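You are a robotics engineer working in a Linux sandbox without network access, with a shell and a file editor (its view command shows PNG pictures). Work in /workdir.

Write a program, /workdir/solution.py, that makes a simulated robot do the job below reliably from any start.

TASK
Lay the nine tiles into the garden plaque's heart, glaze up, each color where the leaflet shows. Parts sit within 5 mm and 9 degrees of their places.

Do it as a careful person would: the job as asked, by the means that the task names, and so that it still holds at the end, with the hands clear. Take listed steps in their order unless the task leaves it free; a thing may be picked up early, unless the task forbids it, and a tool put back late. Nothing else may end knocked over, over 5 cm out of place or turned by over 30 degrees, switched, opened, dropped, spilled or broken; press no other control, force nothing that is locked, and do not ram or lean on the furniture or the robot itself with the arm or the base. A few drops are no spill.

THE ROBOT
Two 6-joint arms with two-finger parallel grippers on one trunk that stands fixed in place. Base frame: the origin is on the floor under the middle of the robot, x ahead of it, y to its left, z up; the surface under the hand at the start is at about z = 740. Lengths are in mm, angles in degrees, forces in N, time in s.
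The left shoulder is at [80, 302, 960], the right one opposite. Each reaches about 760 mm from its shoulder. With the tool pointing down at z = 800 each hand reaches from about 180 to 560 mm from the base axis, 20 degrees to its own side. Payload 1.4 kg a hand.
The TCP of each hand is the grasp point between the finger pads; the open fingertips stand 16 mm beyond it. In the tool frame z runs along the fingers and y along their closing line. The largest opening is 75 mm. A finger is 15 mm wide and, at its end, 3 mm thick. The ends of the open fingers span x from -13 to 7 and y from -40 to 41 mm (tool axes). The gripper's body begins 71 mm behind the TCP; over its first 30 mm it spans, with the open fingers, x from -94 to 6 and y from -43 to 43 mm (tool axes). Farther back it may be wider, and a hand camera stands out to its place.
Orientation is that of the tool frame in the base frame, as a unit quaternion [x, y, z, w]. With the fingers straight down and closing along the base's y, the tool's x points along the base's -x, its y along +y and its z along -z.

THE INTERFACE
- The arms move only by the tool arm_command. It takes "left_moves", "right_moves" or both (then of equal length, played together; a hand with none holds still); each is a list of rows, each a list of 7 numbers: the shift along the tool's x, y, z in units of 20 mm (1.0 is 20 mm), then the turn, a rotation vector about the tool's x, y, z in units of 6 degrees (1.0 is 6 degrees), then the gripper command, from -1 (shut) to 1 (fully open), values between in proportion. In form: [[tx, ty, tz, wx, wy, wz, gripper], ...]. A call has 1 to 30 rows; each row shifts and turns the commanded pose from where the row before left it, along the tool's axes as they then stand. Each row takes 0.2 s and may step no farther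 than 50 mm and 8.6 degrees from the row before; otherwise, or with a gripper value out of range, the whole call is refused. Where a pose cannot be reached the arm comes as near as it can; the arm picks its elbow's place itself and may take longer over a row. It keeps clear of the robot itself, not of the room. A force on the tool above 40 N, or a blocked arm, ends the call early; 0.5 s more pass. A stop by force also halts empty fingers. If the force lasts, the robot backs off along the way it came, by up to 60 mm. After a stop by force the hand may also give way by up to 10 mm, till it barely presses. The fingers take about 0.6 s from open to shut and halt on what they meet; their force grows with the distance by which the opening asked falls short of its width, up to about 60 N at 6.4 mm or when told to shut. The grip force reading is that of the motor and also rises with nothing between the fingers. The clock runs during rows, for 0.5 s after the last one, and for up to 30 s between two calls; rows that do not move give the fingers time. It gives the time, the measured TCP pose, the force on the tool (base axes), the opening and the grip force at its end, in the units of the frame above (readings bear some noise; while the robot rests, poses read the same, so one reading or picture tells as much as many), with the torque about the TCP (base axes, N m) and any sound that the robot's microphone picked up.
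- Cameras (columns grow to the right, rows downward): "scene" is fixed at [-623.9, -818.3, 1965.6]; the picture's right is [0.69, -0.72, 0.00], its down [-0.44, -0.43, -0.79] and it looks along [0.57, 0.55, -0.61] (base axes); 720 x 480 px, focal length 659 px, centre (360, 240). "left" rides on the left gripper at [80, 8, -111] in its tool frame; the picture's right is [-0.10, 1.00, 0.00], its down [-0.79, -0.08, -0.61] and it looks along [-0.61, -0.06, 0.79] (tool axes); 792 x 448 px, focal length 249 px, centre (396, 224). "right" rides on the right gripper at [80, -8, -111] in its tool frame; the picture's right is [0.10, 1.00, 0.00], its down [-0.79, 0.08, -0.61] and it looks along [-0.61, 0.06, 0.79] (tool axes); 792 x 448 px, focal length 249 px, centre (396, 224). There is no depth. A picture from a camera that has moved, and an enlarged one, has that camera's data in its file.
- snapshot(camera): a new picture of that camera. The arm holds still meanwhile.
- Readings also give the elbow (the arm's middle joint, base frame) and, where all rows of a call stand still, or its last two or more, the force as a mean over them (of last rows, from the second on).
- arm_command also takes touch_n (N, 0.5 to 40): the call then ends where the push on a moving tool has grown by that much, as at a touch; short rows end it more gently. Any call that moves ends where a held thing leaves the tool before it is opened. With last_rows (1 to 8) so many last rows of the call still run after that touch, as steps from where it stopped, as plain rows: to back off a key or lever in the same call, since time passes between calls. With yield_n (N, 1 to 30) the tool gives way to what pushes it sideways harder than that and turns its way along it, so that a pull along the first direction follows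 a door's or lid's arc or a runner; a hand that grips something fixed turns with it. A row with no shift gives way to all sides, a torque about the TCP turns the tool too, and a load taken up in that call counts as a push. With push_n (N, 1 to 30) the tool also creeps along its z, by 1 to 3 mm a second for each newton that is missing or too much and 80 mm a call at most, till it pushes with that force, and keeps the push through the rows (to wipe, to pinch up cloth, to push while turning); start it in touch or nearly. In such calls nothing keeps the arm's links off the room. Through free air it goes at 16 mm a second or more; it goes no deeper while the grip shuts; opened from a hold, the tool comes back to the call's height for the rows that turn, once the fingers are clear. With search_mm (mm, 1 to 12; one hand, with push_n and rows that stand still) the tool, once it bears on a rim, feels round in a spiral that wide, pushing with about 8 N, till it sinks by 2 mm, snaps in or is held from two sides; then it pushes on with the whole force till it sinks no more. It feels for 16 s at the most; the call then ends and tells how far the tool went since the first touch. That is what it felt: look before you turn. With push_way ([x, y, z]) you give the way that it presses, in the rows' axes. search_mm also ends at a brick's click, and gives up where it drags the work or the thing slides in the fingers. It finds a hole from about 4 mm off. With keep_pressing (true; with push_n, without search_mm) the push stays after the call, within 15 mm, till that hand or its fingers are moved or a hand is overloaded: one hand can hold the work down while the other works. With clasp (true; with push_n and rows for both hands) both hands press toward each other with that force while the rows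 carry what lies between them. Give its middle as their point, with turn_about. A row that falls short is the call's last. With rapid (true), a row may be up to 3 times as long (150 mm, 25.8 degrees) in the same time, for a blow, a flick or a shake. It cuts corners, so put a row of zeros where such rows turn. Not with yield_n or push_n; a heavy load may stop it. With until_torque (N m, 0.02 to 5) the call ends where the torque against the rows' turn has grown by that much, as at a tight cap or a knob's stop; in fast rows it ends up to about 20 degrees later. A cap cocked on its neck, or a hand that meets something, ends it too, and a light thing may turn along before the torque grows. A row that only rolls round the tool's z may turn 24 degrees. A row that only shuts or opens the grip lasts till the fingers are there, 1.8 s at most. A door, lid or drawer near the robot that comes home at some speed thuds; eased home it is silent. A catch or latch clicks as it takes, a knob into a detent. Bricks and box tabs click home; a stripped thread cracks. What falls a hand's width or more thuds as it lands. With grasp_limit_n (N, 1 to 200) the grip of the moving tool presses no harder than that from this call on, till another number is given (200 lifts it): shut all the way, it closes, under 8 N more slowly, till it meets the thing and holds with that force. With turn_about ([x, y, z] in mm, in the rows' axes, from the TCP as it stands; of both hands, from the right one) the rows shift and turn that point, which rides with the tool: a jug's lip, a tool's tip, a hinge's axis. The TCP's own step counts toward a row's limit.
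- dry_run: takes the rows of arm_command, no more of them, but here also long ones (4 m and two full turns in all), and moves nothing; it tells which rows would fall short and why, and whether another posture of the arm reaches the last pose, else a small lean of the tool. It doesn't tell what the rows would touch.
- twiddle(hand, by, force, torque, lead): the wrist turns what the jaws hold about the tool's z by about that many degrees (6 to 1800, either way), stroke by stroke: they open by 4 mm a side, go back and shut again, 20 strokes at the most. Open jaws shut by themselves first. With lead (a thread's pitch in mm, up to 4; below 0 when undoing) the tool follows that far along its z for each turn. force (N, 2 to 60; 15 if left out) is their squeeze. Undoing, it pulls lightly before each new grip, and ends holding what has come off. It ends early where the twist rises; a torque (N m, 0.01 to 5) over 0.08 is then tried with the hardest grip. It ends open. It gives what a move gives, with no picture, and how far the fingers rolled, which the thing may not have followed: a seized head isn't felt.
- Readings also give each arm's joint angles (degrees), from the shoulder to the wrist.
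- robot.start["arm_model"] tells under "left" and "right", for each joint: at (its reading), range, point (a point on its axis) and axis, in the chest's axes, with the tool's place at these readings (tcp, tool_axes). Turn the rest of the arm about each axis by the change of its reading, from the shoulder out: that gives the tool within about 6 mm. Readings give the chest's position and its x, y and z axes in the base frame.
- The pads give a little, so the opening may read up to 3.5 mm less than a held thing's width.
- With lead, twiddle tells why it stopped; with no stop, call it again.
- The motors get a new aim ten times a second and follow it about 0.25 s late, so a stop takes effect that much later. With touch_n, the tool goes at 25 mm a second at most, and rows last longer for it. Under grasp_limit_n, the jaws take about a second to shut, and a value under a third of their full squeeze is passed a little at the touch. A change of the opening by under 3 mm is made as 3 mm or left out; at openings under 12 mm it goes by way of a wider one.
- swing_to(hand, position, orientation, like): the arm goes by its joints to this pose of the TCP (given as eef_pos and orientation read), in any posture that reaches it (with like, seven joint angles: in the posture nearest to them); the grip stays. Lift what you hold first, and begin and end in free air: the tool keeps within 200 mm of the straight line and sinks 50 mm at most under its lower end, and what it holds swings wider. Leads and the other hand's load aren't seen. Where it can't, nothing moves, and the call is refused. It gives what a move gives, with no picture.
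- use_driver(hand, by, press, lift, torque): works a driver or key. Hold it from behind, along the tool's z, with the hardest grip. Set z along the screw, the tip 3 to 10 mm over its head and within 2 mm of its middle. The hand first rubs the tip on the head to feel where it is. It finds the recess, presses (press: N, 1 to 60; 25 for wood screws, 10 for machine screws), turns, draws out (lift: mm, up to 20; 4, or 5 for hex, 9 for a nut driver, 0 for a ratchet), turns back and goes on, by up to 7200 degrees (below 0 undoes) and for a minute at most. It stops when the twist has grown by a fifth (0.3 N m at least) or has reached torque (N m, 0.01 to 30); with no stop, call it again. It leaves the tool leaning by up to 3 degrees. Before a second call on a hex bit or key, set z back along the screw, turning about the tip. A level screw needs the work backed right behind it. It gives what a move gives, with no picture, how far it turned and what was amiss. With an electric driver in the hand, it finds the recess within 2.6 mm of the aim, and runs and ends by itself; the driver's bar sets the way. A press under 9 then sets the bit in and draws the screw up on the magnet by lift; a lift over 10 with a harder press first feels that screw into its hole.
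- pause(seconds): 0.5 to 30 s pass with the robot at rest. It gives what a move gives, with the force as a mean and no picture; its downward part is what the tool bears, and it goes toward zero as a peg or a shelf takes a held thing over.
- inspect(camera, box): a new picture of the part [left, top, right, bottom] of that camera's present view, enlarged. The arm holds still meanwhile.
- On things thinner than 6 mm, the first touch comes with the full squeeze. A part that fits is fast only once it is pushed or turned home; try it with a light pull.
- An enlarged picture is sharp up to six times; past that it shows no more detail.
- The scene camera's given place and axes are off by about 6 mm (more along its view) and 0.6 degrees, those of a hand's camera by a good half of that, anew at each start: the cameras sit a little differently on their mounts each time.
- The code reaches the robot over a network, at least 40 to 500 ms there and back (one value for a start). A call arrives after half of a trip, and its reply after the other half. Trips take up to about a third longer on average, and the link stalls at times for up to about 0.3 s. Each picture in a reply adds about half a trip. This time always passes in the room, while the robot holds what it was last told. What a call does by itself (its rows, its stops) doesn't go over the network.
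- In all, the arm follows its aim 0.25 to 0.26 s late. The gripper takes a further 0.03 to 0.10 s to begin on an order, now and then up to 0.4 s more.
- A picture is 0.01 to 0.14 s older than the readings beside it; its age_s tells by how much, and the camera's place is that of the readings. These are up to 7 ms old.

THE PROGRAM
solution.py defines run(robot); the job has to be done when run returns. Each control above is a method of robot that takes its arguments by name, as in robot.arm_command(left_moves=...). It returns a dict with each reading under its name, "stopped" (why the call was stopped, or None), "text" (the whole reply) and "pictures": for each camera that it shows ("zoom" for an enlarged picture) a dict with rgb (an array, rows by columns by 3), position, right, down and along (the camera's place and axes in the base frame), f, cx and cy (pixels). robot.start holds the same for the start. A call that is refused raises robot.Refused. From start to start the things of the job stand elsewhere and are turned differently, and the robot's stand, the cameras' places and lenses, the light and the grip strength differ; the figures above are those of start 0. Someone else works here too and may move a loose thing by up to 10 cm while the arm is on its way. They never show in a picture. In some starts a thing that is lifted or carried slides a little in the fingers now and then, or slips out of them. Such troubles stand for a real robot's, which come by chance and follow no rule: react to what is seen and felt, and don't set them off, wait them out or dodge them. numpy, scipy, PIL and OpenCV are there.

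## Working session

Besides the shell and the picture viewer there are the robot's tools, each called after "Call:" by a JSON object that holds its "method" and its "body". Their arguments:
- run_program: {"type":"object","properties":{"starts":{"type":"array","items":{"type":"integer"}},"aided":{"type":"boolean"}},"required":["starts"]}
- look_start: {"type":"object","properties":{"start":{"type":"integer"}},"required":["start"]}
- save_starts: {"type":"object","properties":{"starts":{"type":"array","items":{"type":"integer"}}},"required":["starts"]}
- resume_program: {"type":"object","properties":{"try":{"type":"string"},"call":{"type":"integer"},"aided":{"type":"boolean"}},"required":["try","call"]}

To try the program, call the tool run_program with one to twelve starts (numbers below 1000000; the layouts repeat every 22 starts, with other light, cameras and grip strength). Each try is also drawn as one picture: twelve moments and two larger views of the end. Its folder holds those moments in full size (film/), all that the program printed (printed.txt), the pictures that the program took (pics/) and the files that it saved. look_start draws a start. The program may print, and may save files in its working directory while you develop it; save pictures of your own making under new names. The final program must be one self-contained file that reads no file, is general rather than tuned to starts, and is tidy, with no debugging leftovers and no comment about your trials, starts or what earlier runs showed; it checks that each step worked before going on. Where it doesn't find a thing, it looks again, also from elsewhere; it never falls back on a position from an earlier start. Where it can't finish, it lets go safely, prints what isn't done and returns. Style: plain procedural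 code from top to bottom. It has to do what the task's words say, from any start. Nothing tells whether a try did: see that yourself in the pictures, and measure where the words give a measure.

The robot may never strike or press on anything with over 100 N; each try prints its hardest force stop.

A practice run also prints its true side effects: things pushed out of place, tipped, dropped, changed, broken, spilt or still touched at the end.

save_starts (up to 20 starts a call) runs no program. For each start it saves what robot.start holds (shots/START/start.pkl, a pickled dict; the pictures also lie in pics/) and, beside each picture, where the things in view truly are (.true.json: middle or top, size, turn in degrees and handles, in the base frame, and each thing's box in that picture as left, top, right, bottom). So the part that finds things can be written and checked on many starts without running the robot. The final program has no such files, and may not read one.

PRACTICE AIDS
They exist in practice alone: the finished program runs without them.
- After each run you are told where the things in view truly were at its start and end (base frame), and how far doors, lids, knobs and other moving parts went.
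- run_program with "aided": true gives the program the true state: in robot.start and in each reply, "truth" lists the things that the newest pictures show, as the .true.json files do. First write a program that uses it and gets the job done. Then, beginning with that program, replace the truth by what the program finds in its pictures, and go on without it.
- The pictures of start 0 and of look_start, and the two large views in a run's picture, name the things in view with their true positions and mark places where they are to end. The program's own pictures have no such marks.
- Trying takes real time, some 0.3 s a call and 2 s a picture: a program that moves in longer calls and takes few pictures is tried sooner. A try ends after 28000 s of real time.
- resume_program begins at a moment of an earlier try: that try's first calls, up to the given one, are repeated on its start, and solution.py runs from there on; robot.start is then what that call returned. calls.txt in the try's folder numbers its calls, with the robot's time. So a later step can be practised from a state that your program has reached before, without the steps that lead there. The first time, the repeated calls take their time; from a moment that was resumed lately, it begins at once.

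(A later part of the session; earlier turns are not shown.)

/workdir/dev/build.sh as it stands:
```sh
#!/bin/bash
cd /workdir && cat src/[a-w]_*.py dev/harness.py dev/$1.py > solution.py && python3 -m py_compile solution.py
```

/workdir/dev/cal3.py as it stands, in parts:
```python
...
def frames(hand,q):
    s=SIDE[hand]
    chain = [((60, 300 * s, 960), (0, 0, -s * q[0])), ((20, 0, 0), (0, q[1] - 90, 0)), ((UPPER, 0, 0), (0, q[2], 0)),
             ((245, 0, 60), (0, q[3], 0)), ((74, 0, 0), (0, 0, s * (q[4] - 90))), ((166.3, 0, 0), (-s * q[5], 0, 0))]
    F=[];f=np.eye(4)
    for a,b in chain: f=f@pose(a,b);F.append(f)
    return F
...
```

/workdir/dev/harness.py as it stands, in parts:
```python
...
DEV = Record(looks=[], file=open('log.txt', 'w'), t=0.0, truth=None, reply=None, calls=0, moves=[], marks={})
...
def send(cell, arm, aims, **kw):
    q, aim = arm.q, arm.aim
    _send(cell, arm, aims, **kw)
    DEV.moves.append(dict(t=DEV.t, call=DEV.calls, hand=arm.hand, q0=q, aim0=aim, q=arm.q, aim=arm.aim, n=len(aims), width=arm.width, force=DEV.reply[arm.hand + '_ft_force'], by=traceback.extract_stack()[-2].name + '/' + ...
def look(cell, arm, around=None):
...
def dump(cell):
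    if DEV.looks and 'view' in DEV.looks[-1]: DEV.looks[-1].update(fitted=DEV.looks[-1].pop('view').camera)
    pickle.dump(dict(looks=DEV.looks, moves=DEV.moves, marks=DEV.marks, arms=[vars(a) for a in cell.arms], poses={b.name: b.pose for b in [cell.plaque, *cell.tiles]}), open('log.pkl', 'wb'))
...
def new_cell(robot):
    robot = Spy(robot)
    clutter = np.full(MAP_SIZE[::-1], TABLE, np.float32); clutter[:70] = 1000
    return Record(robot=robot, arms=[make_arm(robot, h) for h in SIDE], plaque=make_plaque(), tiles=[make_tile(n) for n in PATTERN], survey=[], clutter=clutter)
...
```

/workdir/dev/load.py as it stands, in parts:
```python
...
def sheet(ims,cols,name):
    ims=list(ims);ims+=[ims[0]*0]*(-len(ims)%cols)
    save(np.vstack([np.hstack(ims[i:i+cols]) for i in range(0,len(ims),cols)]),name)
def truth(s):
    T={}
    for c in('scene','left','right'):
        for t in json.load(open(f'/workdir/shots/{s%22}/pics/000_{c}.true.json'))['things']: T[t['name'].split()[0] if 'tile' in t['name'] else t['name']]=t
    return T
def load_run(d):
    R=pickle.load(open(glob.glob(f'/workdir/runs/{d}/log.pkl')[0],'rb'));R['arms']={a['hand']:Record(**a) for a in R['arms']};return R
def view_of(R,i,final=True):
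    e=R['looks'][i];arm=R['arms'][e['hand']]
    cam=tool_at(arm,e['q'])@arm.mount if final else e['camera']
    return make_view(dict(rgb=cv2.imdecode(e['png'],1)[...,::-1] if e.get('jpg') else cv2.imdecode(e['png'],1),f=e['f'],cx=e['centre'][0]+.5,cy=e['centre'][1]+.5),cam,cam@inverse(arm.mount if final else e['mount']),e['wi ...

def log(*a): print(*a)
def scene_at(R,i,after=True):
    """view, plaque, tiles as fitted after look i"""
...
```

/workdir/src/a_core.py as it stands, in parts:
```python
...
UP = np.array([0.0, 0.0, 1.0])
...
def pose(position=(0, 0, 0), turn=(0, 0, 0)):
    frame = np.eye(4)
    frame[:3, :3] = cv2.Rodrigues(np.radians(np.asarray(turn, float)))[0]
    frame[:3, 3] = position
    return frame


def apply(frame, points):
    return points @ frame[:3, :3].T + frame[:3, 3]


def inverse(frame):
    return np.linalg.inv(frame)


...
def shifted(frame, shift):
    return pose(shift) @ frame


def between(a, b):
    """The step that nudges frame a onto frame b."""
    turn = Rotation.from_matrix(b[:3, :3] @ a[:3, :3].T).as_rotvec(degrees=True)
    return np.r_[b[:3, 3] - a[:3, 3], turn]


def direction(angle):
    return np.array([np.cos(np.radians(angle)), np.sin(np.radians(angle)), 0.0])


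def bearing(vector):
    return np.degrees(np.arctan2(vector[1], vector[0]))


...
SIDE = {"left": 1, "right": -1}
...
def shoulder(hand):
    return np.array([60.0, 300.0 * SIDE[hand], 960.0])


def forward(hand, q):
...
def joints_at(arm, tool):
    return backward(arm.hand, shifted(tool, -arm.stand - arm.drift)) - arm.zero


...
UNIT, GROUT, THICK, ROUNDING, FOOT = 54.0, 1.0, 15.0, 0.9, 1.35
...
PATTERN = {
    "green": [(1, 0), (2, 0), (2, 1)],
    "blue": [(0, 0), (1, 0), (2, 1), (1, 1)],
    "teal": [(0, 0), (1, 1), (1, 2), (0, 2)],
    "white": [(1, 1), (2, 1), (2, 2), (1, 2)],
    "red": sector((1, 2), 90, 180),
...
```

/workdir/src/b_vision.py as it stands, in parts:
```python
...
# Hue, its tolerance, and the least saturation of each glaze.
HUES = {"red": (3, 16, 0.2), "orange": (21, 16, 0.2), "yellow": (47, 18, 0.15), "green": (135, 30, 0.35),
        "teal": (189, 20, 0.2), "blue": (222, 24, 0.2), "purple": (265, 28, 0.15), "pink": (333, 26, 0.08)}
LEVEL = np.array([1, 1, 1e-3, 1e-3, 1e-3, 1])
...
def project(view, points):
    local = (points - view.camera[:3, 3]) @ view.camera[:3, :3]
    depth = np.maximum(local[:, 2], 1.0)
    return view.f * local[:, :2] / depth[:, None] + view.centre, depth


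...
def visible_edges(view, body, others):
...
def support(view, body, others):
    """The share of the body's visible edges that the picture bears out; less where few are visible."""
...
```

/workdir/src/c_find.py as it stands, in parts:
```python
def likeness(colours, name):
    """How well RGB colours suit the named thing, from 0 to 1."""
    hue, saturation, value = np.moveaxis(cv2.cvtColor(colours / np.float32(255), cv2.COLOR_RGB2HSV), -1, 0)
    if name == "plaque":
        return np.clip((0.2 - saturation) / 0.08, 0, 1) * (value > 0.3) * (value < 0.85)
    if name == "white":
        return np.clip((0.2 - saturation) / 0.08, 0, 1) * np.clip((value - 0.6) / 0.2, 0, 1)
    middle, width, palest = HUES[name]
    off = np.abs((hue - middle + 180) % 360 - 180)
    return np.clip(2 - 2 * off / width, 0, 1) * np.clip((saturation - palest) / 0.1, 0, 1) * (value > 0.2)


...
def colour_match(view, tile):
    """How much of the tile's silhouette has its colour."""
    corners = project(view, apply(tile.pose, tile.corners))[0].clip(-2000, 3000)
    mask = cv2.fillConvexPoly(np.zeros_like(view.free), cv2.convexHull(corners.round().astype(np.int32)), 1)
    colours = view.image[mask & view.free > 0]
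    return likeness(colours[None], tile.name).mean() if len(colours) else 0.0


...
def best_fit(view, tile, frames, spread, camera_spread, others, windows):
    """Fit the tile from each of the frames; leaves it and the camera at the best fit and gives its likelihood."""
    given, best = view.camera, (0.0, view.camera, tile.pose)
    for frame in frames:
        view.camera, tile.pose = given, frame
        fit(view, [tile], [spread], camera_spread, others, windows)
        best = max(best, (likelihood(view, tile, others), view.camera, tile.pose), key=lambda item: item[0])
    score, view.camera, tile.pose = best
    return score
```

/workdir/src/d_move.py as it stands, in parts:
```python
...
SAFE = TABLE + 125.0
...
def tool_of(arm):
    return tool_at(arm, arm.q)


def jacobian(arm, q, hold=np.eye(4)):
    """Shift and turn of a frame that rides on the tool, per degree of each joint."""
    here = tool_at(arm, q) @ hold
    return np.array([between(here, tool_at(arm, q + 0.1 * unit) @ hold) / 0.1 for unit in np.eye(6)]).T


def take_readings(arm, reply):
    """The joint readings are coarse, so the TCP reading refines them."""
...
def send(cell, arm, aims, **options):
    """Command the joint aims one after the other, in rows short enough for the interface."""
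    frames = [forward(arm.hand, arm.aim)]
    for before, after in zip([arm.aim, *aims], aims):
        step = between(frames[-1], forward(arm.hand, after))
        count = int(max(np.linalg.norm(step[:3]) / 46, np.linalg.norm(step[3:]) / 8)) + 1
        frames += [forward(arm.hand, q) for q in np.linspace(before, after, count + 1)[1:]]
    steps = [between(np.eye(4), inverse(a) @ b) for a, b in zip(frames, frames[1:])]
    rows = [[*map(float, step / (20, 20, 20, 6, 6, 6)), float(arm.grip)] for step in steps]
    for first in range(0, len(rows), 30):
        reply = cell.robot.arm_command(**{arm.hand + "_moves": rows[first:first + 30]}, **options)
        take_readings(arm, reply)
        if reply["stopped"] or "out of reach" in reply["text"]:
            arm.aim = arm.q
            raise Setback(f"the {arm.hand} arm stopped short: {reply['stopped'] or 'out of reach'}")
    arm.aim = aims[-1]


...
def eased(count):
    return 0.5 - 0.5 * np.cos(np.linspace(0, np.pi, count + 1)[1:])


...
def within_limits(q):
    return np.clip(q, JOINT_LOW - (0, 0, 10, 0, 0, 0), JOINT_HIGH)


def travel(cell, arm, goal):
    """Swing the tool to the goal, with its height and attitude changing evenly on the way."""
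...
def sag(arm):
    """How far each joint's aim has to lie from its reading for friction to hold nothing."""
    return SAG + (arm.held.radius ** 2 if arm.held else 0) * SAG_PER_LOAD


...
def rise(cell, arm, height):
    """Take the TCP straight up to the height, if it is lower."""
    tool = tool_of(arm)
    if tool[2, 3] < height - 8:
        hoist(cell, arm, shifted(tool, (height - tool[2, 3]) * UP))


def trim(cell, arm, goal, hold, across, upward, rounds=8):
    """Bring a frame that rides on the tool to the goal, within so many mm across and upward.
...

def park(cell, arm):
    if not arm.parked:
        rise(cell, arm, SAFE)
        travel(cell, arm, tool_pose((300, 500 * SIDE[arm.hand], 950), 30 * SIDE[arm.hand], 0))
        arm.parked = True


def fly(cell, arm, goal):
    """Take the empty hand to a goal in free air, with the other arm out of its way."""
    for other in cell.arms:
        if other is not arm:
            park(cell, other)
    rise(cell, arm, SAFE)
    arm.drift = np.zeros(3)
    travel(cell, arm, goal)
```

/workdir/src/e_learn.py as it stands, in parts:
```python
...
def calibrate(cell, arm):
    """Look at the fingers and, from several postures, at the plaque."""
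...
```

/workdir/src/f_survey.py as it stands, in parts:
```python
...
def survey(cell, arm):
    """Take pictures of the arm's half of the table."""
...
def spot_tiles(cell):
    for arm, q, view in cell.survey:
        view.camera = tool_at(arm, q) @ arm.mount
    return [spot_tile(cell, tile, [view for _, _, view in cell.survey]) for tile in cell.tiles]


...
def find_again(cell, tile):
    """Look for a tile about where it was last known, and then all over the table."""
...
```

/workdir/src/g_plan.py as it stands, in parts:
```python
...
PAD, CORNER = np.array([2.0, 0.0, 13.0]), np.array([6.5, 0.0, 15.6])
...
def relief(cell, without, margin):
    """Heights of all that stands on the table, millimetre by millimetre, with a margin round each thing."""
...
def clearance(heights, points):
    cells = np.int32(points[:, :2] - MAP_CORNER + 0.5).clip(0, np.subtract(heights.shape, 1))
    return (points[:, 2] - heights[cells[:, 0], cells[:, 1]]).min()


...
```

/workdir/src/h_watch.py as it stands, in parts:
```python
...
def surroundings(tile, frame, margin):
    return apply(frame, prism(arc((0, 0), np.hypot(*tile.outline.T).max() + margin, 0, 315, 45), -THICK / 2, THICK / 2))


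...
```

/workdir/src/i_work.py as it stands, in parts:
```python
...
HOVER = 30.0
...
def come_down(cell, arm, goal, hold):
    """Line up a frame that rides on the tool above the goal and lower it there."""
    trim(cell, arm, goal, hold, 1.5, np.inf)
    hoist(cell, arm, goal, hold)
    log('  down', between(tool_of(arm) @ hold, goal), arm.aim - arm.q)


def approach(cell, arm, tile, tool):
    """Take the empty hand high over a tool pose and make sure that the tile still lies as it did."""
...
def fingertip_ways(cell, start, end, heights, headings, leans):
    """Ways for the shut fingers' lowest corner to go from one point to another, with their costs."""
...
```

```bash
cd /workdir/dev; python3 t14.py; cat > t24.py <<'E'
exec(open('load.py').read())
for s in range(22):
    T=truth(s);o=[]
    for n in PATTERN:
        if n in T:
            c=np.array(T[n]['centre']);r=min(np.hypot(*(c-shoulder(h))[:2]) for h in SIDE)
            if r>590:o.append('%s %d (%d,%d)'%(n,r,c[0],c[1]))
    print(s,[n for n in PATTERN if n not in T],o)
E
python3 t24.py
```

```text
green [(np.float64(45.0), 36, np.float64(1.0))]
blue [(np.float64(0.0), 52, np.float64(2.0)), (np.float64(45.0), 36, np.float64(0.0))]
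teal [(np.float64(90.0), 52, np.float64(0.0))]
white [(np.float64(0.0), 52, np.float64(0.0)), (np.float64(90.0), 52, np.float64(0.0))]
red [(np.float64(22.5), 52, np.float64(3.5)), (np.float64(30.0), 52, np.float64(3.0)), (np.float64(37.5), 52, np.float64(2.5)), (np.float64(45.0), 52, np.float64(2.0)), (np.float64(52.5), 52, np.float64(2.5)), (np.float64(60.0), 52, np.float64(3.0)), (np.float64(67.5), 52, np.float64(3.5))]
pink [(np.float64(112.5), 52, np.float64(3.5)), (np.float64(120.0), 52, np.float64(3.0)), (np.float64(127.5), 52, np.float64(2.5)), (np.float64(135.0), 52, np.float64(2.0)), (np.float64(142.5), 52, np.float64(2.5)), (np.float64(150.0), 52, np.float64(3.0)), (np.float64(157.5), 52, np.float64(3.5))]
purple [(np.float64(0.0), 51, np.float64(3.6)), (np.float64(7.5), 50, np.float64(3.1)), (np.float64(15.0), 50, np.float64(2.6)), (np.float64(22.5), 50, np.float64(2.0)), (np.float64(30.0), 50, np.float64(2.6)), (np.float64(37.5), 50, np.float64(3.1)), (np.float64(45.0), 51, np.float64(3.6)), (np.float64(90.0), 36, np.float64(1.7)), (np.float64(135.0), 36, np.float64(1.7))]
yellow [(np.float64(0.0), 36, np.float64(1.7)), (np.float64(45.0), 51, np.float64(3.6)), (np.float64(52.5), 50, np.float64(3.1)), (np.float64(60.0), 50, np.float64(2.6)), (np.float64(67.5), 50, np.float64(2.0)), (np.float64(75.0), 50, np.float64(2.6)), (np.float64(82.5), 50, np.float64(3.1)), (np.float64(90.0), 51, np.float64(3.6)), (np.float64(135.0), 36, np.float64(1.7))]
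orange [(np.float64(112.5), 52, np.float64(3.5)), (np.float64(120.0), 52, np.float64(3.0)), (np.float64(127.5), 52, np.float64(2.5)), (np.float64(135.0), 52, np.float64(2.0)), (np.float64(142.5), 52, np.float64(2.5)), (np.float64(150.0), 52, np.float64(3.0)), (np.float64(157.5), 52, np.float64(3.5))]
0 gr:NONE633 bl:L27/0.0 te:L0/0.0 wh:R37/0.0 re:R0/2.0>L8/2.0 pi:L0/2.0 pu:R8/1.7>L21/2.0 ye:L27/1.7 or:L0/2.0>L32/2.5 9s
1 gr:L27/1.0 bl:R15/0.0 te:L15/0.0 wh:R27/0.0 re:R37/2.0 pi:L0/2.0>L37/2.5 pu:R15/1.7 ye:L27/1.7>R21/2.0 or:L15/2.0>R37/2.5 8s
2 gr:NONE631 bl:R0/0.0 te:L15/0.0>R8/0.0 wh:R15/0.0 re:R21/2.0 pi:L0/2.0>R32/2.5 pu:R8/2.0 ye:L15/1.7>R0/1.7 or:L0/2.0>R0/2.0 7s
3 gr:L0/1.0>R15/1.0 bl:R15/0.0 te:L15/0.0>R21/0.0 wh:NONE703 re:R42/2.0 pi:L47/3.5 pu:R27/2.0 ye:NONE698 or:L15/2.0>R37/3.5 6s
4 gr:L0/1.0>R15/1.0 bl:R15/0.0 te:L8/0.0>R21/0.0 wh:R32/0.0 re:R0/2.0>L37/2.0 pi:L0/2.0>L47/3.5 pu:R21/1.7 ye:L21/1.7>R27/2.0 or:L0/2.0>R37/3.5 8s
5 gr:L0/1.0>R8/1.0 bl:NONE461 te:L32/0.0>R15/0.0 wh:R32/0.0 re:R0/2.0>L27/2.0 pi:L42/2.5 pu:R0/1.7 ye:R21/2.0 or:L0/2.0>R37/2.0 6s
6 gr:L15/1.0>L15/1.0 bl:R32/0.0 te:L0/0.0 wh:R37/0.0 re:R0/2.0>L8/2.0 pi:L27/2.0 pu:R27/1.7 ye:L52/1.7>L27/1.7 or:L42/2.0 7s
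7 gr:L27/1.0>R0/1.0 bl:R0/0.0 te:L0/0.0>R8/0.0 wh:R15/0.0 re:R0/2.0>R21/2.0 pi:L8/2.0>R32/2.5 pu:R32/1.7>R0/1.7 ye:L0/1.7>R0/1.7 or:L0/2.0>R0/2.0 15s
8 gr:L21/1.0 bl:R21/0.0 te:L0/0.0 wh:R32/0.0 re:L21/2.0 pi:L37/2.0 pu:R21/1.7 ye:L8/1.7>R27/2.0 or:L32/3.5 10s
9 gr:L15/1.0>R0/1.0 bl:R0/0.0 te:L0/0.0>R8/0.0 wh:R42/0.0 re:R21/2.0 pi:L0/2.0>R32/2.5 pu:R47/2.0>R0/1.7 ye:L21/2.0>R0/1.7 or:L0/2.0>R0/2.0 9s
10 gr:L32/1.0>R0/1.0 bl:R0/0.0 te:R8/0.0 wh:R15/0.0 re:R0/2.0>R21/2.0 pi:L0/2.0>R32/2.5 pu:R8/1.7 ye:R15/1.7 or:L0/2.0>R0/2.0 8s
11 gr:L42/1.0>R8/1.0 bl:NONE475 te:L21/0.0>R15/0.0 wh:R37/0.0 re:R0/2.0>L27/2.0 pi:L42/2.5 pu:L0/2.0>R0/1.7 ye:R32/1.7 or:L0/2.0>R37/2.0 8s
12 gr:L42/1.0>R15/1.0 bl:R15/0.0 te:L15/0.0 wh:R27/0.0 re:R8/2.0>L21/2.0 pi:L37/2.5 pu:R27/1.7 ye:L0/1.7>R21/2.0 or:L0/2.0>R37/2.5 13s
13 gr:NONE682 bl:R0/0.0 te:L27/0.0>R8/0.0 wh:R21/0.0 re:R21/2.0 pi:L0/2.0>R32/2.5 pu:R21/1.7 ye:L21/1.7>R0/1.7 or:R0/2.0 7s
14 gr:L42/1.0 bl:R15/0.0 te:L15/0.0 wh:R32/0.0 re:R37/2.0 pi:L37/2.5 pu:R15/1.7 ye:L0/1.7>R21/2.0 or:L0/2.0>R37/2.5 9s
15 gr:L0/1.0>R15/1.0 bl:R15/0.0 te:L21/0.0 wh:R27/0.0 re:R15/2.0>L21/2.0 pi:L27/3.5 pu:R15/2.0 ye:L32/2.0>R21/2.0 or:L0/2.0>R37/2.5 11s
16 gr:NONE628 bl:R0/0.0 te:L15/0.0>R8/0.0 wh:R15/0.0 re:NONE592 pi:L0/2.0>R32/2.5 pu:R0/1.7 ye:R15/1.7 or:L0/2.0>R0/2.0 6s
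17 gr:NONE667 bl:R8/0.0 te:L15/0.0>R15/0.0 wh:R21/0.0 re:R0/2.0>L27/2.0 pi:NONE664 pu:R15/1.7 ye:L0/1.7>R0/1.7 or:L0/2.0>R37/2.0 8s
18 gr:L21/1.0>R0/1.0 bl:R0/0.0 te:R8/0.0 wh:R15/0.0 re:R21/2.0 pi:NONE603 pu:R8/1.7 ye:L0/1.7>R0/1.7 or:R27/2.0 8s
19 gr:L42/1.0>R0/1.0 bl:R0/0.0 te:L0/0.0>R8/0.0 wh:R15/0.0 re:R15/2.0>R21/2.0 pi:L0/2.0>R32/2.5 pu:R8/1.7 ye:L32/1.7>R0/1.7 or:L0/2.0>R0/2.0 8s
20 gr:L8/1.0>R0/1.0 bl:R0/0.0 te:R27/0.0 wh:R15/0.0 re:R21/2.0 pi:L0/2.0>R32/2.5 pu:R37/1.7 ye:L37/1.7>R0/1.7 or:L0/2.0>R0/2.0 8s
21 gr:L27/1.0>R8/1.0 bl:R8/0.0 te:L0/0.0>R15/0.0 wh:R21/0.0 re:R27/2.0 pi:L42/2.5 pu:R32/1.7 ye:L21/2.0>R21/1.7 or:L8/2.0>R37/2.0 9s
0 [] ['green 633 (685,405)']
1 [] []
2 [] ['green 631 (646,65)']
3 [] ['white 703 (760,-371)', 'yellow 698 (752,206)']
4 [] []
5 [] ['white 592 (637,-167)']
6 [] ['yellow 655 (700,442)', 'orange 626 (640,537)']
7 [] []
8 [] []
9 [] ['white 638 (698,-328)', 'purple 660 (708,-430)']
10 [] ['green 595 (622,102)']
11 [] ['green 590 (640,410)', 'white 639 (662,-85)']
12 [] ['green 596 (650,214)', 'purple 593 (651,-246)']
13 [] ['green 682 (720,125)']
14 [] ['white 601 (661,-321)']
15 [] ['yellow 594 (635,451)']
16 [] ['green 628 (650,82)', 'red 592 (649,-366)']
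17 [] ['green 667 (721,204)', 'pink 664 (724,319)']
18 [] ['pink 603 (663,286)']
19 [] ['yellow 595 (648,206)']
20 [] ['purple 599 (659,-281)', 'yellow 608 (639,114)']
21 [] ['purple 598 (658,-325)']
```

```bash
cd /workdir/runs; awk '$1>915 && $1<1095' 017_start10/l.txt | cut -c1-170 | grep -v "look " | awk 'NR<22 || NR>46'; cd ../dev; grep -n "look" ../runs/017_start10/l.txt | awk '$2>935 && $2<951 || $2>1085 && $2<1095'
```

```text
 916.1   down [ 0.87 -0.04  2.76  0.01 -1.13 -0.  ] [-0.18  0.52 -0.22 -0.08  0.02  0.06]
 916.1 watch purple 1.0 [ 0.46 -0.57 -0.    0.    0.   -0.18] cam [-0.03  0.04  1.42 -0.14 -0.08 -0.  ]
 919.4   before closing [-0.74 -0.36  0.9  -0.01 -0.55  0.14]
 920.6   closed 34.9 35.7 17.3 [-0.64 -1.    0.51 -0.12 -0.55  0.1 ]
 923.0   lifted 790.5767409899622 [-0.15 -1.57  0.11  0.2   0.01 -0.29]
 931.5 held purple 0.98 [ 0.02 -0.1   0.48 -0.19  0.45 -0.11] lvl [-0.38 -1.23] depth 8.1
 931.5 plaque 0.86 4 [ 0.39 -1.03 -0.49 -0.18 -0.09 -0.19]
 931.5   entry [8.23 0.12] seat [4.36 6.26]
 938.5   down [ 1.18  0.02 -0.31  0.62 -1.09 -0.05] [ 0.02  0.97 -0.68 -0.22 -0.13  0.01]
 938.5 held purple 1.0 [-0.54 -0.78  0.31  0.25 -0.78 -0.15] lvl [-0.02 -0.36] depth 8.3
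 938.5 plaque 0.97 4 [ 0.08  1.23  0.85 -0.06 -0.08  0.01]
 938.5   miss [ 2.47  6.07 -1.66  0.31 -0.18  0.16] [-0.01  0.92 -0.52 -0.24 -0.05 -0.09]
 945.0 held purple 0.98 [ 0.11  0.14 -0.2   0.08  0.05  0.12] lvl [0.3  0.51] depth 8.0
 945.0 plaque 0.96 4 [-0.02 -1.47 -0.75 -0.02  0.01 -0.17]
 945.0   miss [-0.86  0.22  0.17 -0.14  0.56  0.23] [ 0.09 -0.22 -0.13  0.25 -0.07 -0.3 ]
 949.9 plaque 0.91 4 [-0.53  0.29 -0.05 -0.02  0.07 -0.16]
 949.9 EXAMINE purple flat 0.96 [ 8.35  1.11 -0.07] free 0.99 raised -1.7 [ 9.22  1.92 -2.14  0.53 -0.76 -0.13]
 949.9 MARK yellow call 491 cpu 92
 949.9 PLAN yellow right 135.0 15 direct
 957.1 watch yellow 1.0 [-2.19 -2.84 -0.    0.   -0.    0.09] cam [ 0.    0.01  0.8  -0.05  0.14  0.  ]
 966.4   down [ 2.41  0.99  1.58  0.88 -2.25 -0.  ] [ 0.02  0.66 -0.41 -0.28  0.27 -0.12]
1078.2   miss [ 4.28 -1.22 -1.16 -5.77 18.41 -0.09] [-0.32  0.01 -0.61  0.57  0.17 -0.17]
1089.1 held yellow 0.9 [-0.02 -0.19  0.16 -0.06 -0.18 -0.09] lvl [11.22 19.63] depth 5.3
1089.1 plaque 0.97 4 [-0.1  -0.18 -0.11 -0.11 -0.03 -0.14]
1089.1   miss [-0.01 -0.86 -1.61 -6.57 22.3   0.19] [-0.26  0.04 -0.76  1.86 -0.1  -0.31]
1094.3 plaque 0.94 4 [-0.44  1.06  0.19 -0.17  0.17  0.04]
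1094.3 EXAMINE yellow flat 0.98 [ 7.88 10.29  1.57] free 0.98 raised 0.8 [ 7.79 10.    0.54  0.69 -0.47  1.64]
1094.3 MARK orange call 586 cpu 105
1094.3 PLAN orange left 135.0 0 stop
289: 938.5 look 95 right f=417 call 483
293: 945.0 look 96 right f=411 call 488
297: 949.9 look 97 right f=480 call 491
```

```bash
cd /workdir/dev; python3 -c "
exec(open('load.py').read())
R=load_run('017_start10')
ims=[]
for i in (7,8,9,10,18,19,20,21):
    v=view_of(R,i);ims.append(np.ascontiguousarray(v.image.astype(np.uint8)[::-1,::-1]))
sheet(ims,2,'a')
"
```

```text
(no output)
```

View /workdir/tmp/a.png

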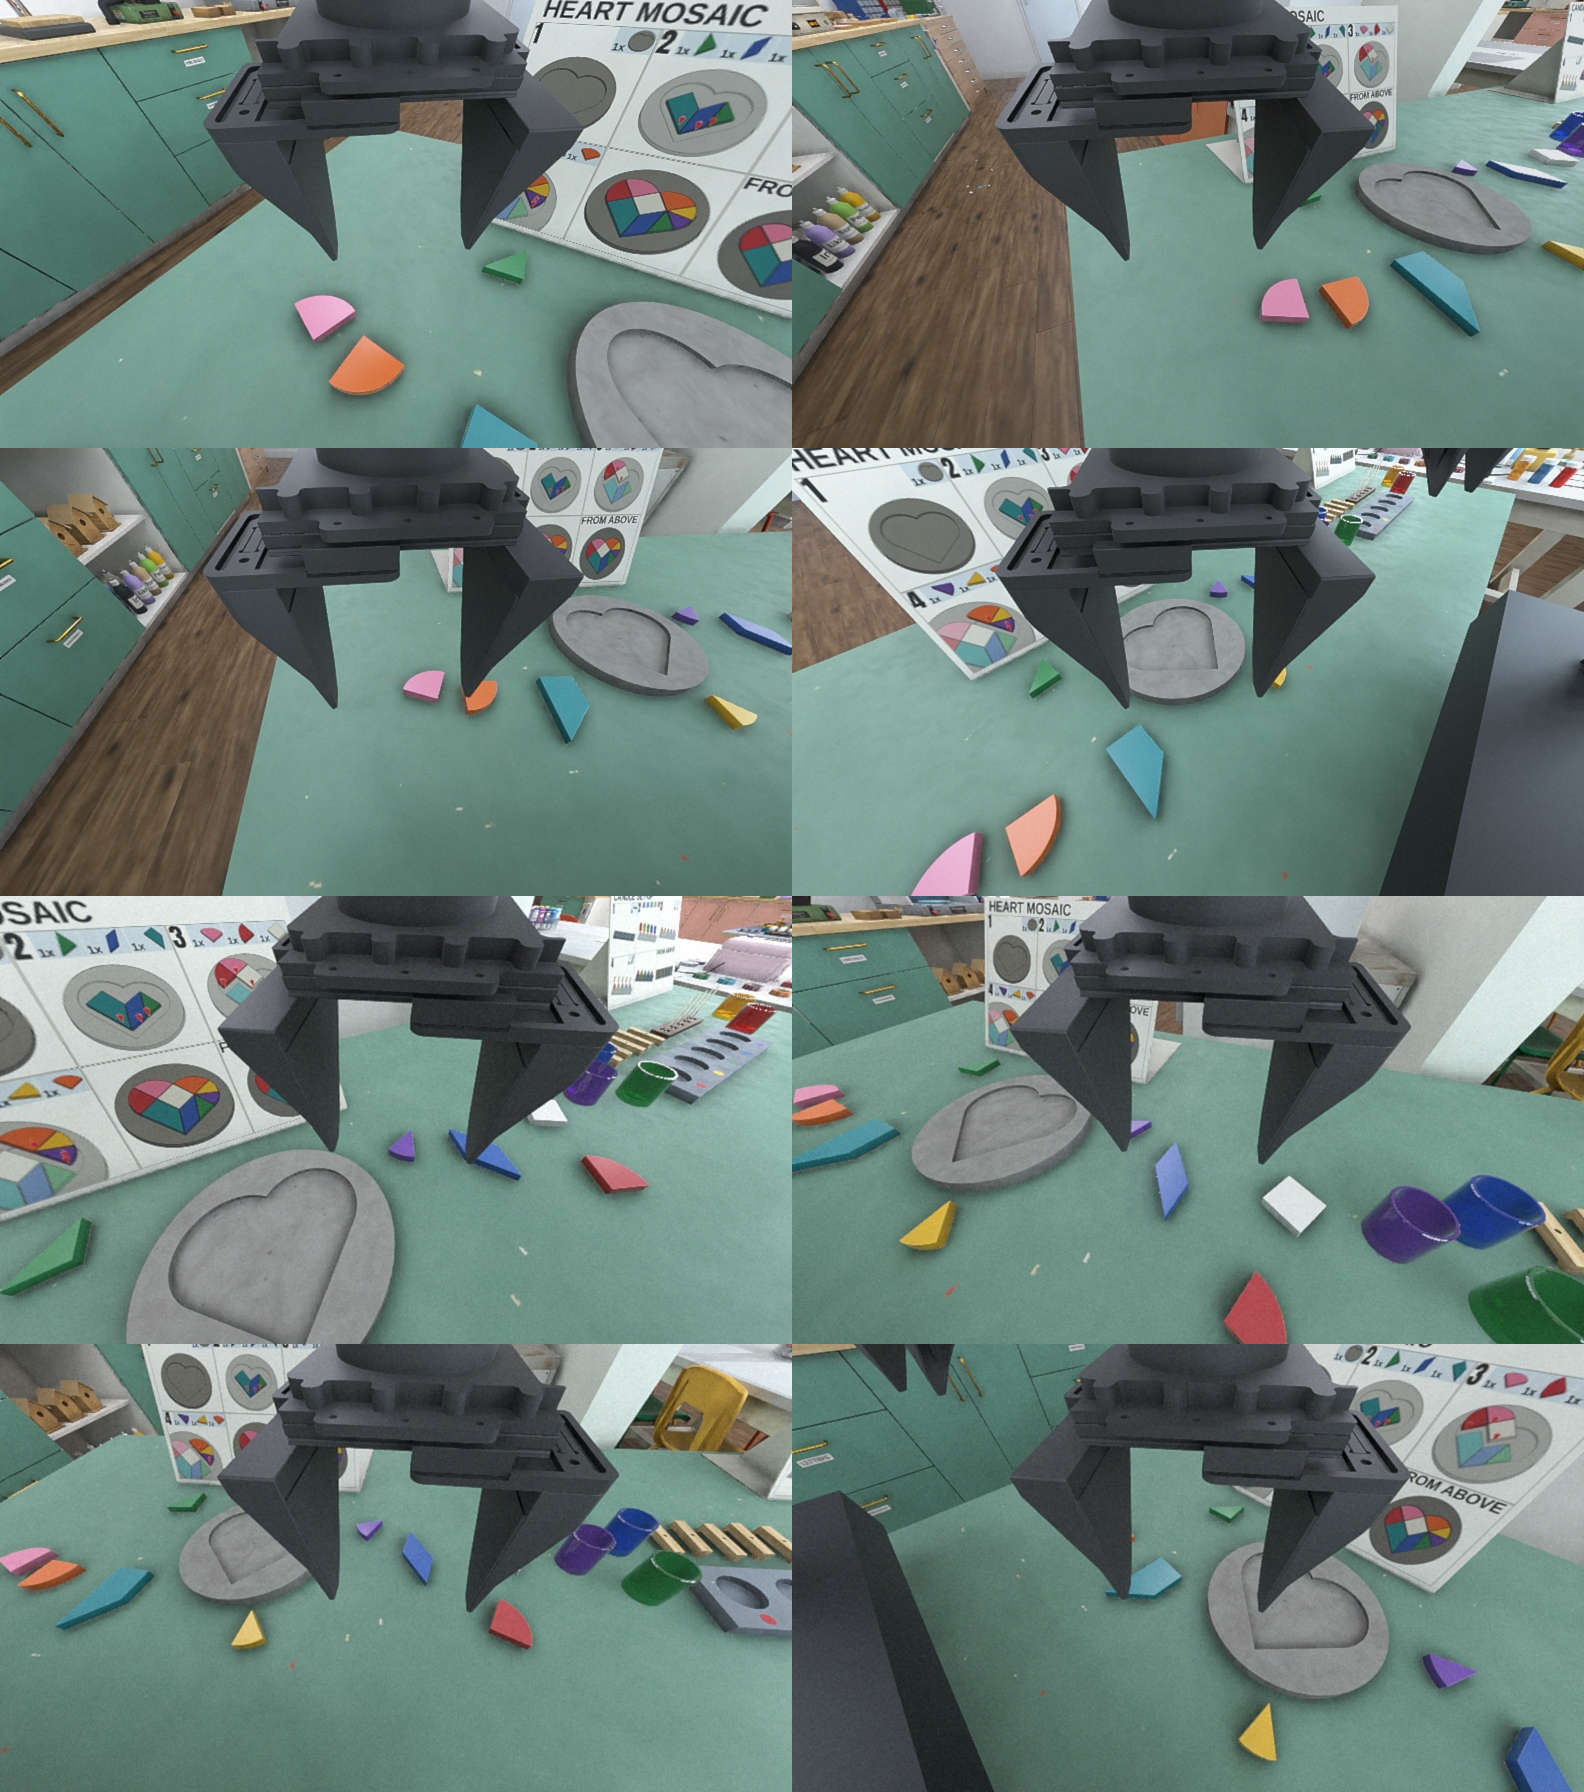

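```bash
cd /workdir; python3 - <<'E'
import re
p='src/d_move.py';s=open(p).read()
s=s.replace('''    steps = [between(np.eye(4), inverse(a) @ b) for a, b in zip(frames, frames[1:])]
''','''    for frame in frames:
        frame[:3, 3] = frame[:3, 3].round(1)
    steps = [between(np.eye(4), inverse(a) @ b) for a, b in zip(frames, frames[1:])]
''')
s=s.replace('''    """Command the joint aims one after the other, in rows short enough for the interface."""''','''    """Command the joint aims one after the other, in rows short enough for the interface and on its 0.1 mm grid."""''')
s=s.replace('''    arm.drift = np.zeros(3)
    travel(cell, arm, goal)''','''    arm.drift = np.zeros(3)
    travel(cell, arm, goal)
    anchor(cell, arm)
''')
s=s.replace('''def park(cell, arm):''','''def anchor(cell, arm):
    """Rows are relative, so state the aim outright now and then, in free air."""
    frame = forward(arm.hand, arm.aim)
    take_readings(arm, cell.robot.swing_to(hand=arm.hand, position=frame[:3, 3].round(1).tolist(),
                                           orientation=Rotation.from_matrix(frame[:3, :3]).as_quat().tolist(),
                                           like=np.insert(arm.aim, 2, 0).tolist()))


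def park(cell, arm):''')
open(p,'w').write(s)
p='src/c_find.py';s=open(p).read()
s=s.replace('''    """How much of the tile's silhouette has its colour."""''','''    """How much of the tile's silhouette has its colour; nothing if another glaze suits it better."""''')
s=s.replace('''    return likeness(colours[None], tile.name).mean() if len(colours) else 0.0
''','''    if len(colours) == 0:
        return 0.0
    shares = {name: likeness(colours[None, ::1 + len(colours) // 2000], name).mean() for name in (*HUES, tile.name)}
    return shares[tile.name] * (shares[tile.name] == max(shares.values()))
''')
open(p,'w').write(s)
E
cd dev; cat > t25.py <<'E'
exec(open('load.py').read())
import collections
D=collections.defaultdict(list)
for d in sorted(glob.glob('/workdir/runs/01[0-7]_start*/log.pkl')):
    run=d.split('/')[-2]
    try: R=load_run(run)
    except Exception as e: continue
    for i,e in enumerate(R['looks']):
        if i<23 or 'laid' not in e or 'fitted' not in e or i%2: continue
        v,B=scene_at(R,i)
        for t in B[1:]:
            if t.pose is None: continue
            if project(v,t.pose[None,:3,3])[1][0]<30 or len(visible_edges(v,t,B))<40 or support(v,t,B)<0.85: continue
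            corners = project(v, apply(t.pose, t.corners))[0].clip(-2000, 3000)
            mask = cv2.fillConvexPoly(np.zeros_like(v.free), cv2.convexHull(corners.round().astype(np.int32)), 1)
            c=v.image[mask&v.free>0][None,::7]
            sh={n:likeness(c,n).mean() for n in (*HUES,t.name)}
            h=cv2.cvtColor(c/np.float32(255),cv2.COLOR_RGB2HSV)[0]
            mid=HUES.get(t.name,(0,))[0]
            oth=max((v_,n) for n,v_ in sh.items() if n!=t.name)
            D[t.name].append((np.median((h[:,0]-mid+180)%360-180)+mid,np.median(h[:,1]),sh[t.name],oth[0],run,i,oth[1]))
for n,L in D.items():
    a=np.array([l[:4] for l in L]);print(n,len(L),'hue',np.percentile(a[:,0],[0,5,50,95,100]),'sat',np.percentile(a[:,1],[0,5,50]),'own',np.percentile(a[:,2],[0,5,50]),'lost',[(l[4][:11],l[5],l[6],round(l[2],2),round(l[3],2)) for l in L if l[3]>l[2]][:3],sum(a[:,3]>a[:,2]))
E
timeout 550 python3 t25.py 2>&1 | sed 's/np.float32//g'
```

```text
blue 64 hue [196.36 218.91 220.5  221.9  223.47] sat [0.06 0.46 0.58] own [0.08 0.73 0.92] lost [] 0
teal 46 hue [184.93 184.95 188.87 193.32 204.  ] sat [0.22 0.25 0.52] own [0.24 0.45 0.69] lost [('017_start0', 98, 'blue', (0.46), (0.49))] 1
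white 44 hue [-165.6  -164.92 -128.04  160.    160.  ] sat [0.02 0.03 0.05] own [0.34 0.35 0.65] lost [('017_start0', 100, 'blue', (0.37), (0.51)), ('017_start0', 104, 'blue', (0.35), (0.48)), ('017_start0', 106, 'blue', (0.34), (0.49))] 3
pink 31 hue [325.71 325.81 334.   342.3  342.5 ] sat [0.15 0.19 0.31] own [0.5  0.51 0.92] lost [] 0
green 44 hue [135.   138.21 142.27 151.21 218.95] sat [0.26 0.27 0.42] own [0.04 0.2  0.47] lost [('017_start3', 44, 'blue', (0.04), (0.55))] 1
purple 29 hue [190.5  245.82 258.95 261.88 263.37] sat [0.25 0.27 0.41] own [0.12 0.52 0.85] lost [('017_start1', 78, 'teal', (0.12), (0.25))] 1
red 19 hue [-4.86 -3.76 -2.16 -0.99 -0.91] sat [0.36 0.39 0.49] own [0.6  0.68 0.89] lost [] 0
yellow 17 hue [45.   45.24 47.43 48.85 49.25] sat [0.47 0.56 0.61] own [0.79 0.86 0.92] lost [] 0
orange 12 hue [12.8  12.8  18.41 24.39 28.36] sat [0.22 0.26 0.41] own [0.32 0.6  0.89] lost [] 0
```

```bash
cd /workdir; python3 - <<'E'
p='src/c_find.py';s=open(p).read()
s=s.replace('''nothing if another glaze suits it better."""''','''nothing if that of a tile of the same shape suits better."""''')
s=s.replace('''    shares = {name: likeness(colours[None, ::1 + len(colours) // 2000], name).mean() for name in (*HUES, tile.name)}
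''','''    names = next((names for names in SAME_SHAPE if tile.name in names), [tile.name])
    shares = {name: likeness(colours[None, ::1 + len(colours) // 2000], name).mean() for name in names}
''')
open(p,'w').write(s)
p='src/b_vision.py';s=open(p).read()
s=s.replace('"red": (3, 16, 0.2), "orange": (21, 16, 0.2)','"red": (357, 16, 0.2), "orange": (20, 18, 0.15)').replace('"purple": (265, 28, 0.15), "pink": (333, 26, 0.08)}','"purple": (262, 28, 0.15), "pink": (333, 24, 0.08)}\nSAME_SHAPE = (("red", "pink", "orange"), ("purple", "yellow"))').replace('"green": (135, 30, 0.35)','"green": (138, 30, 0.33)')
open(p,'w').write(s)
E
cat > dev/x10.py <<'E'
def try_drag(cell, tile, variant, width):
    heights, ways = relief(cell, tile, 6), []
    middle = apply(tile.pose, THICK / 2 * UP)
    nearest = min(cell.arms, key=lambda arm: np.linalg.norm(shoulder(arm.hand) - middle))
    inward = bearing(shoulder(nearest.hand) - middle)
    for turn in range(-60, 61, 15):
        for length in (40, 60):
            step = length * direction(inward + turn)
            swept = np.vstack([surroundings(tile, shifted(tile.pose, t * step), 2) for t in np.linspace(0.3, 1, 8)])
            if clearance(heights, swept + UP) > 0:
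                for pull in (0, 0.2, 0.4):
                    touch = middle + pull * tile.radius * direction(inward + turn)
                    for way in fingertip_ways(cell, touch, touch + step, heights, lambda arm: [inward + 180] * (arm is nearest), range(12, 53, 4)):
                        ways.append((way.cost + 4 * pull - length * np.cos(np.radians(turn)) / 20, way, step, pull))
    if not ways: log('no ways'); return
    _, way, step, pull = min(ways, key=lambda item: item[0])
    arm, planned, tip = way.arm, tile.pose, pose(CORNER)
    log('DRAG', tile.name, variant, width, 'lean %.0f' % np.degrees(np.arccos(-way.start[2, 2])), 'r %.0f' % np.hypot(*(middle - shoulder(arm.hand))[:2]), 'pull', pull, step)
    arm.grip = 1.0
    approach(cell, arm, tile, way.start)
    start = shifted(way.start, (tile.pose - planned)[:3, 3]); p0 = tile.pose
    def rep(w): log('  ', w, 'tip', between(start @ tip, tool_of(arm) @ tip), 'lead', (arm.aim - arm.q).round(1), DEV.reply[arm.hand + '_ft_force'])
    arm.grip = width / 37.5 - 1
    travel(cell, arm, shifted(start, HOVER * UP))
    come_down(cell, arm, shifted(start, 5 * UP) @ tip, tip)
    trim(cell, arm, shifted(start, 5 * UP) @ tip, tip, 1.5, 3)
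    rep('above'); look(cell, arm, surroundings(tile, tile.pose, 30))
    if variant == 'push':
        tool = tool_of(arm); down = (-tool[2, :3]).tolist()
        r = cell.robot.arm_command(**{arm.hand + '_moves': [[0, 0, 0, 0, 0, 0, arm.grip]] * 10}, push_n=3, push_way=down); take_readings(arm, r)
        rep('pressed'); look(cell, arm, surroundings(tile, tile.pose, 30))
        s = (tool[:3, :3].T @ step / 20 / 14).tolist()
        r = cell.robot.arm_command(**{arm.hand + '_moves': [[*s, 0, 0, 0, arm.grip]] * 14}, push_n=3, push_way=down); take_readings(arm, r)
        rep('dragged'); look(cell, arm, surroundings(tile, shifted(tile.pose, step), 30))
        arm.aim = arm.q
    else:
        N = variant
        stiff = np.array([1400, 1400, 1400, 175, 175, 175.])
        def load(q, F): return np.degrees(jacobian(arm, q, tip)[:3].T @ F) / stiff
        q0 = arm.q; here = tool_of(arm)
        q1 = joints_at(arm, shifted(here, (start[2, 3] - here[2, 3]) * UP))
        press = q1 + sag(arm) + load(q1, -N * UP) + (0, 0.95, 0, 0, 0, 0)
        send(cell, arm, [within_limits(arm.aim + (press - arm.aim) * t) for t in eased(5)])
        rep('pressed'); look(cell, arm, surroundings(tile, tile.pose, 30))
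        here = tool_of(arm); F = N * (0.6 * step / np.linalg.norm(step) - UP)
        qs = [joints_at(arm, shifted(here, t * step)) for t in eased(14)]
        fr = np.sign(qs[-1] - qs[0]) * (0.3, 0.5, 0.9, 0.35, 0, 0)
        send(cell, arm, [within_limits(q + sag(arm) + load(q, F) + fr) for q in qs])
        rep('dragged'); look(cell, arm, surroundings(tile, shifted(tile.pose, step), 30))
    rise(cell, arm, SAFE)
    find_again(cell, tile)
    log('RESULT', between(p0, tile.pose)[[0, 1, 5]], 'of', step)
def run(robot):
    cell = new_cell(robot)
    try:
        for arm in cell.arms:
            calibrate(cell, arm); survey(cell, arm)
        log('spotted', np.array(spot_tiles(cell)))
        far = sorted(cell.tiles, key=lambda t: -min(np.linalg.norm(shoulder(h) - t.pose[:3, 3]) for h in SIDE))
        k = 0
        for tile in far[:2]:
            for variant, width in (('push', 0), (4, 0), (4, 12), ('push', 12))[::1 - 2 * k]:
                try:
                    try_drag(cell, tile, variant, width)
                except Setback as e:
                    log('SETBACK', e); tile.lost = True; find_again(cell, tile)
            k = 1
    except Exception:
        log(traceback.format_exc()); print('EXC')
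    dump(cell)
E
dev/build.sh x10
```

```text
(no output)
```

Call:
{"method": "run_program", "body": {"starts": [0,3,17]}}

```text
start 0: the program ran to its end; ended at 337 s after 168 calls; force stops 0; side effects: none; picture: runs/020_start0/film.png
truly, at the start (base frame, mm): teal mosaic tile middle [350.0, 309.0, 747.0], turned -9.0 degrees; orange mosaic tile middle [445.0, 375.0, 747.0], turned -142.0 degrees; green mosaic tile middle [685.0, 405.0, 747.0], turned 87.0 degrees; yellow mosaic tile middle [604.0, 328.0, 747.0], turned -25.0 degrees; pink mosaic tile middle [412.0, 541.0, 747.0], turned -139.0 degrees; blue mosaic tile middle [339.0, -201.0, 747.0], turned -73.0 degrees; red mosaic tile middle [482.0, -195.0, 747.0], turned -89.0 degrees; purple mosaic tile middle [502.0, -126.0, 747.0], turned 70.0 degrees; white mosaic tile middle [602.0, -191.0, 747.0], turned -65.0 degrees; green candle jar middle [465.0, -515.0, 771.0], turned -90.0 degrees; purple candle jar middle [515.0, -430.0, 771.0], turned -90.0 degrees; blue candle jar middle [560.0, -515.0, 771.0], turned -90.0 degrees; garden plaque middle [515.0, 100.0, 749.0], turned -90.0 degrees; wick bar middle [575.0, -600.0, 748.0], turned 2.0 degrees; wick bar middle [580.0, -648.0, 748.0], turned -1.0 degrees
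truly, at the end (base frame, mm): teal mosaic tile middle [350.0, 309.0, 747.0], turned -9.0 degrees; orange mosaic tile middle [445.0, 375.0, 747.0], turned -142.0 degrees; green mosaic tile middle [687.0, 407.0, 747.0], turned 85.0 degrees; yellow mosaic tile middle [421.0, 281.0, 747.0], turned -23.0 degrees; pink mosaic tile middle [412.0, 541.0, 747.0], turned -139.0 degrees; blue mosaic tile middle [339.0, -201.0, 747.0], turned -73.0 degrees; red mosaic tile middle [482.0, -195.0, 747.0], turned -89.0 degrees; purple mosaic tile middle [502.0, -126.0, 747.0], turned 70.0 degrees; white mosaic tile middle [602.0, -191.0, 747.0], turned -65.0 degrees; green candle jar middle [465.0, -515.0, 771.0], turned -90.0 degrees; garden plaque middle [515.0, 100.0, 749.0], turned -90.0 degrees; purple candle jar middle [515.0, -430.0, 771.0], turned -90.0 degrees; blue candle jar middle [560.0, -515.0, 771.0], turned -90.0 degrees; wick bar middle [575.0, -600.0, 748.0], turned 2.0 degrees; wick bar middle [580.0, -648.0, 748.0], turned -1.0 degrees; wick bar middle [575.0, -696.0, 748.0], turned 1.0 degrees

start 3: the program ran to its end; ended at 327 s after 146 calls; force stops 2, the hardest at 40 N; side effects: none; picture: runs/020_start3/film.png
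truly, at the start (base frame, mm): teal mosaic tile middle [562.0, 161.0, 747.0], turned 89.0 degrees; orange mosaic tile middle [560.0, 329.0, 747.0], turned 66.0 degrees; green mosaic tile middle [321.0, 184.0, 747.0], turned -86.0 degrees; yellow mosaic tile middle [752.0, 206.0, 747.0], turned -123.0 degrees; pink mosaic tile middle [455.0, 347.0, 747.0], turned -41.0 degrees; blue mosaic tile middle [337.0, -144.0, 747.0], turned 107.0 degrees; red mosaic tile middle [545.0, -374.0, 747.0], turned 2.0 degrees; purple mosaic tile middle [512.0, -268.0, 747.0], turned 89.0 degrees; white mosaic tile middle [760.0, -371.0, 747.0], turned 59.0 degrees; green candle jar middle [515.0, -665.0, 771.0], turned -90.0 degrees; purple candle jar middle [565.0, -580.0, 771.0], turned -90.0 degrees
truly, at the end (base frame, mm): teal mosaic tile middle [562.0, 161.0, 747.0], turned 89.0 degrees; orange mosaic tile middle [560.0, 329.0, 747.0], turned 66.0 degrees; green mosaic tile middle [321.0, 184.0, 747.0], turned -86.0 degrees; yellow mosaic tile middle [752.0, 206.0, 747.0], turned -123.0 degrees; pink mosaic tile middle [455.0, 347.0, 747.0], turned -41.0 degrees; blue mosaic tile middle [337.0, -144.0, 747.0], turned 107.0 degrees; red mosaic tile middle [520.0, -376.0, 747.0], turned 13.0 degrees; purple mosaic tile middle [512.0, -268.0, 747.0], turned 89.0 degrees; white mosaic tile middle [759.0, -371.0, 747.0], turned 59.0 degrees; purple candle jar middle [565.0, -580.0, 771.0], turned -90.0 degrees; leaflet middle [821.0, -104.0, 873.0], turned -92.0 degrees; garden plaque middle [565.0, -50.0, 749.0], turned -90.0 degrees; green candle jar middle [515.0, -665.0, 771.0], turned -90.0 degrees

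start 17: the program ran to its end; ended at 529 s after 217 calls; force stops 0; side effects: none; picture: runs/020_start17/film.png
truly, at the start (base frame, mm): teal mosaic tile middle [563.0, 151.0, 747.0], turned 37.0 degrees; orange mosaic tile middle [403.0, 151.0, 747.0], turned 44.0 degrees; green mosaic tile middle [721.0, 204.0, 747.0], turned -102.0 degrees; yellow mosaic tile middle [443.0, 241.0, 747.0], turned -91.0 degrees; pink mosaic tile middle [724.0, 319.0, 747.0], turned 101.0 degrees; blue mosaic tile middle [374.0, -276.0, 747.0], turned -71.0 degrees; red mosaic tile middle [530.0, -335.0, 747.0], turned 61.0 degrees; purple mosaic tile middle [573.0, -227.0, 747.0], turned -146.0 degrees; white mosaic tile middle [353.0, -390.0, 747.0], turned 59.0 degrees; garden plaque middle [515.0, -50.0, 749.0], turned -90.0 degrees
truly, at the end (base frame, mm): teal mosaic tile middle [563.0, 151.0, 747.0], turned 37.0 degrees; orange mosaic tile middle [403.0, 151.0, 747.0], turned 44.0 degrees; green mosaic tile middle [724.0, 203.0, 747.0], turned -102.0 degrees; yellow mosaic tile middle [443.0, 241.0, 747.0], turned -91.0 degrees; pink mosaic tile middle [713.0, 323.0, 747.0], turned 114.0 degrees; blue mosaic tile middle [374.0, -276.0, 747.0], turned -71.0 degrees; red mosaic tile middle [530.0, -335.0, 747.0], turned 61.0 degrees; purple mosaic tile middle [573.0, -227.0, 747.0], turned -146.0 degrees; white mosaic tile middle [353.0, -390.0, 747.0], turned 59.0 degrees; garden plaque middle [515.0, -50.0, 749.0], turned -90.0 degrees
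EXC
```

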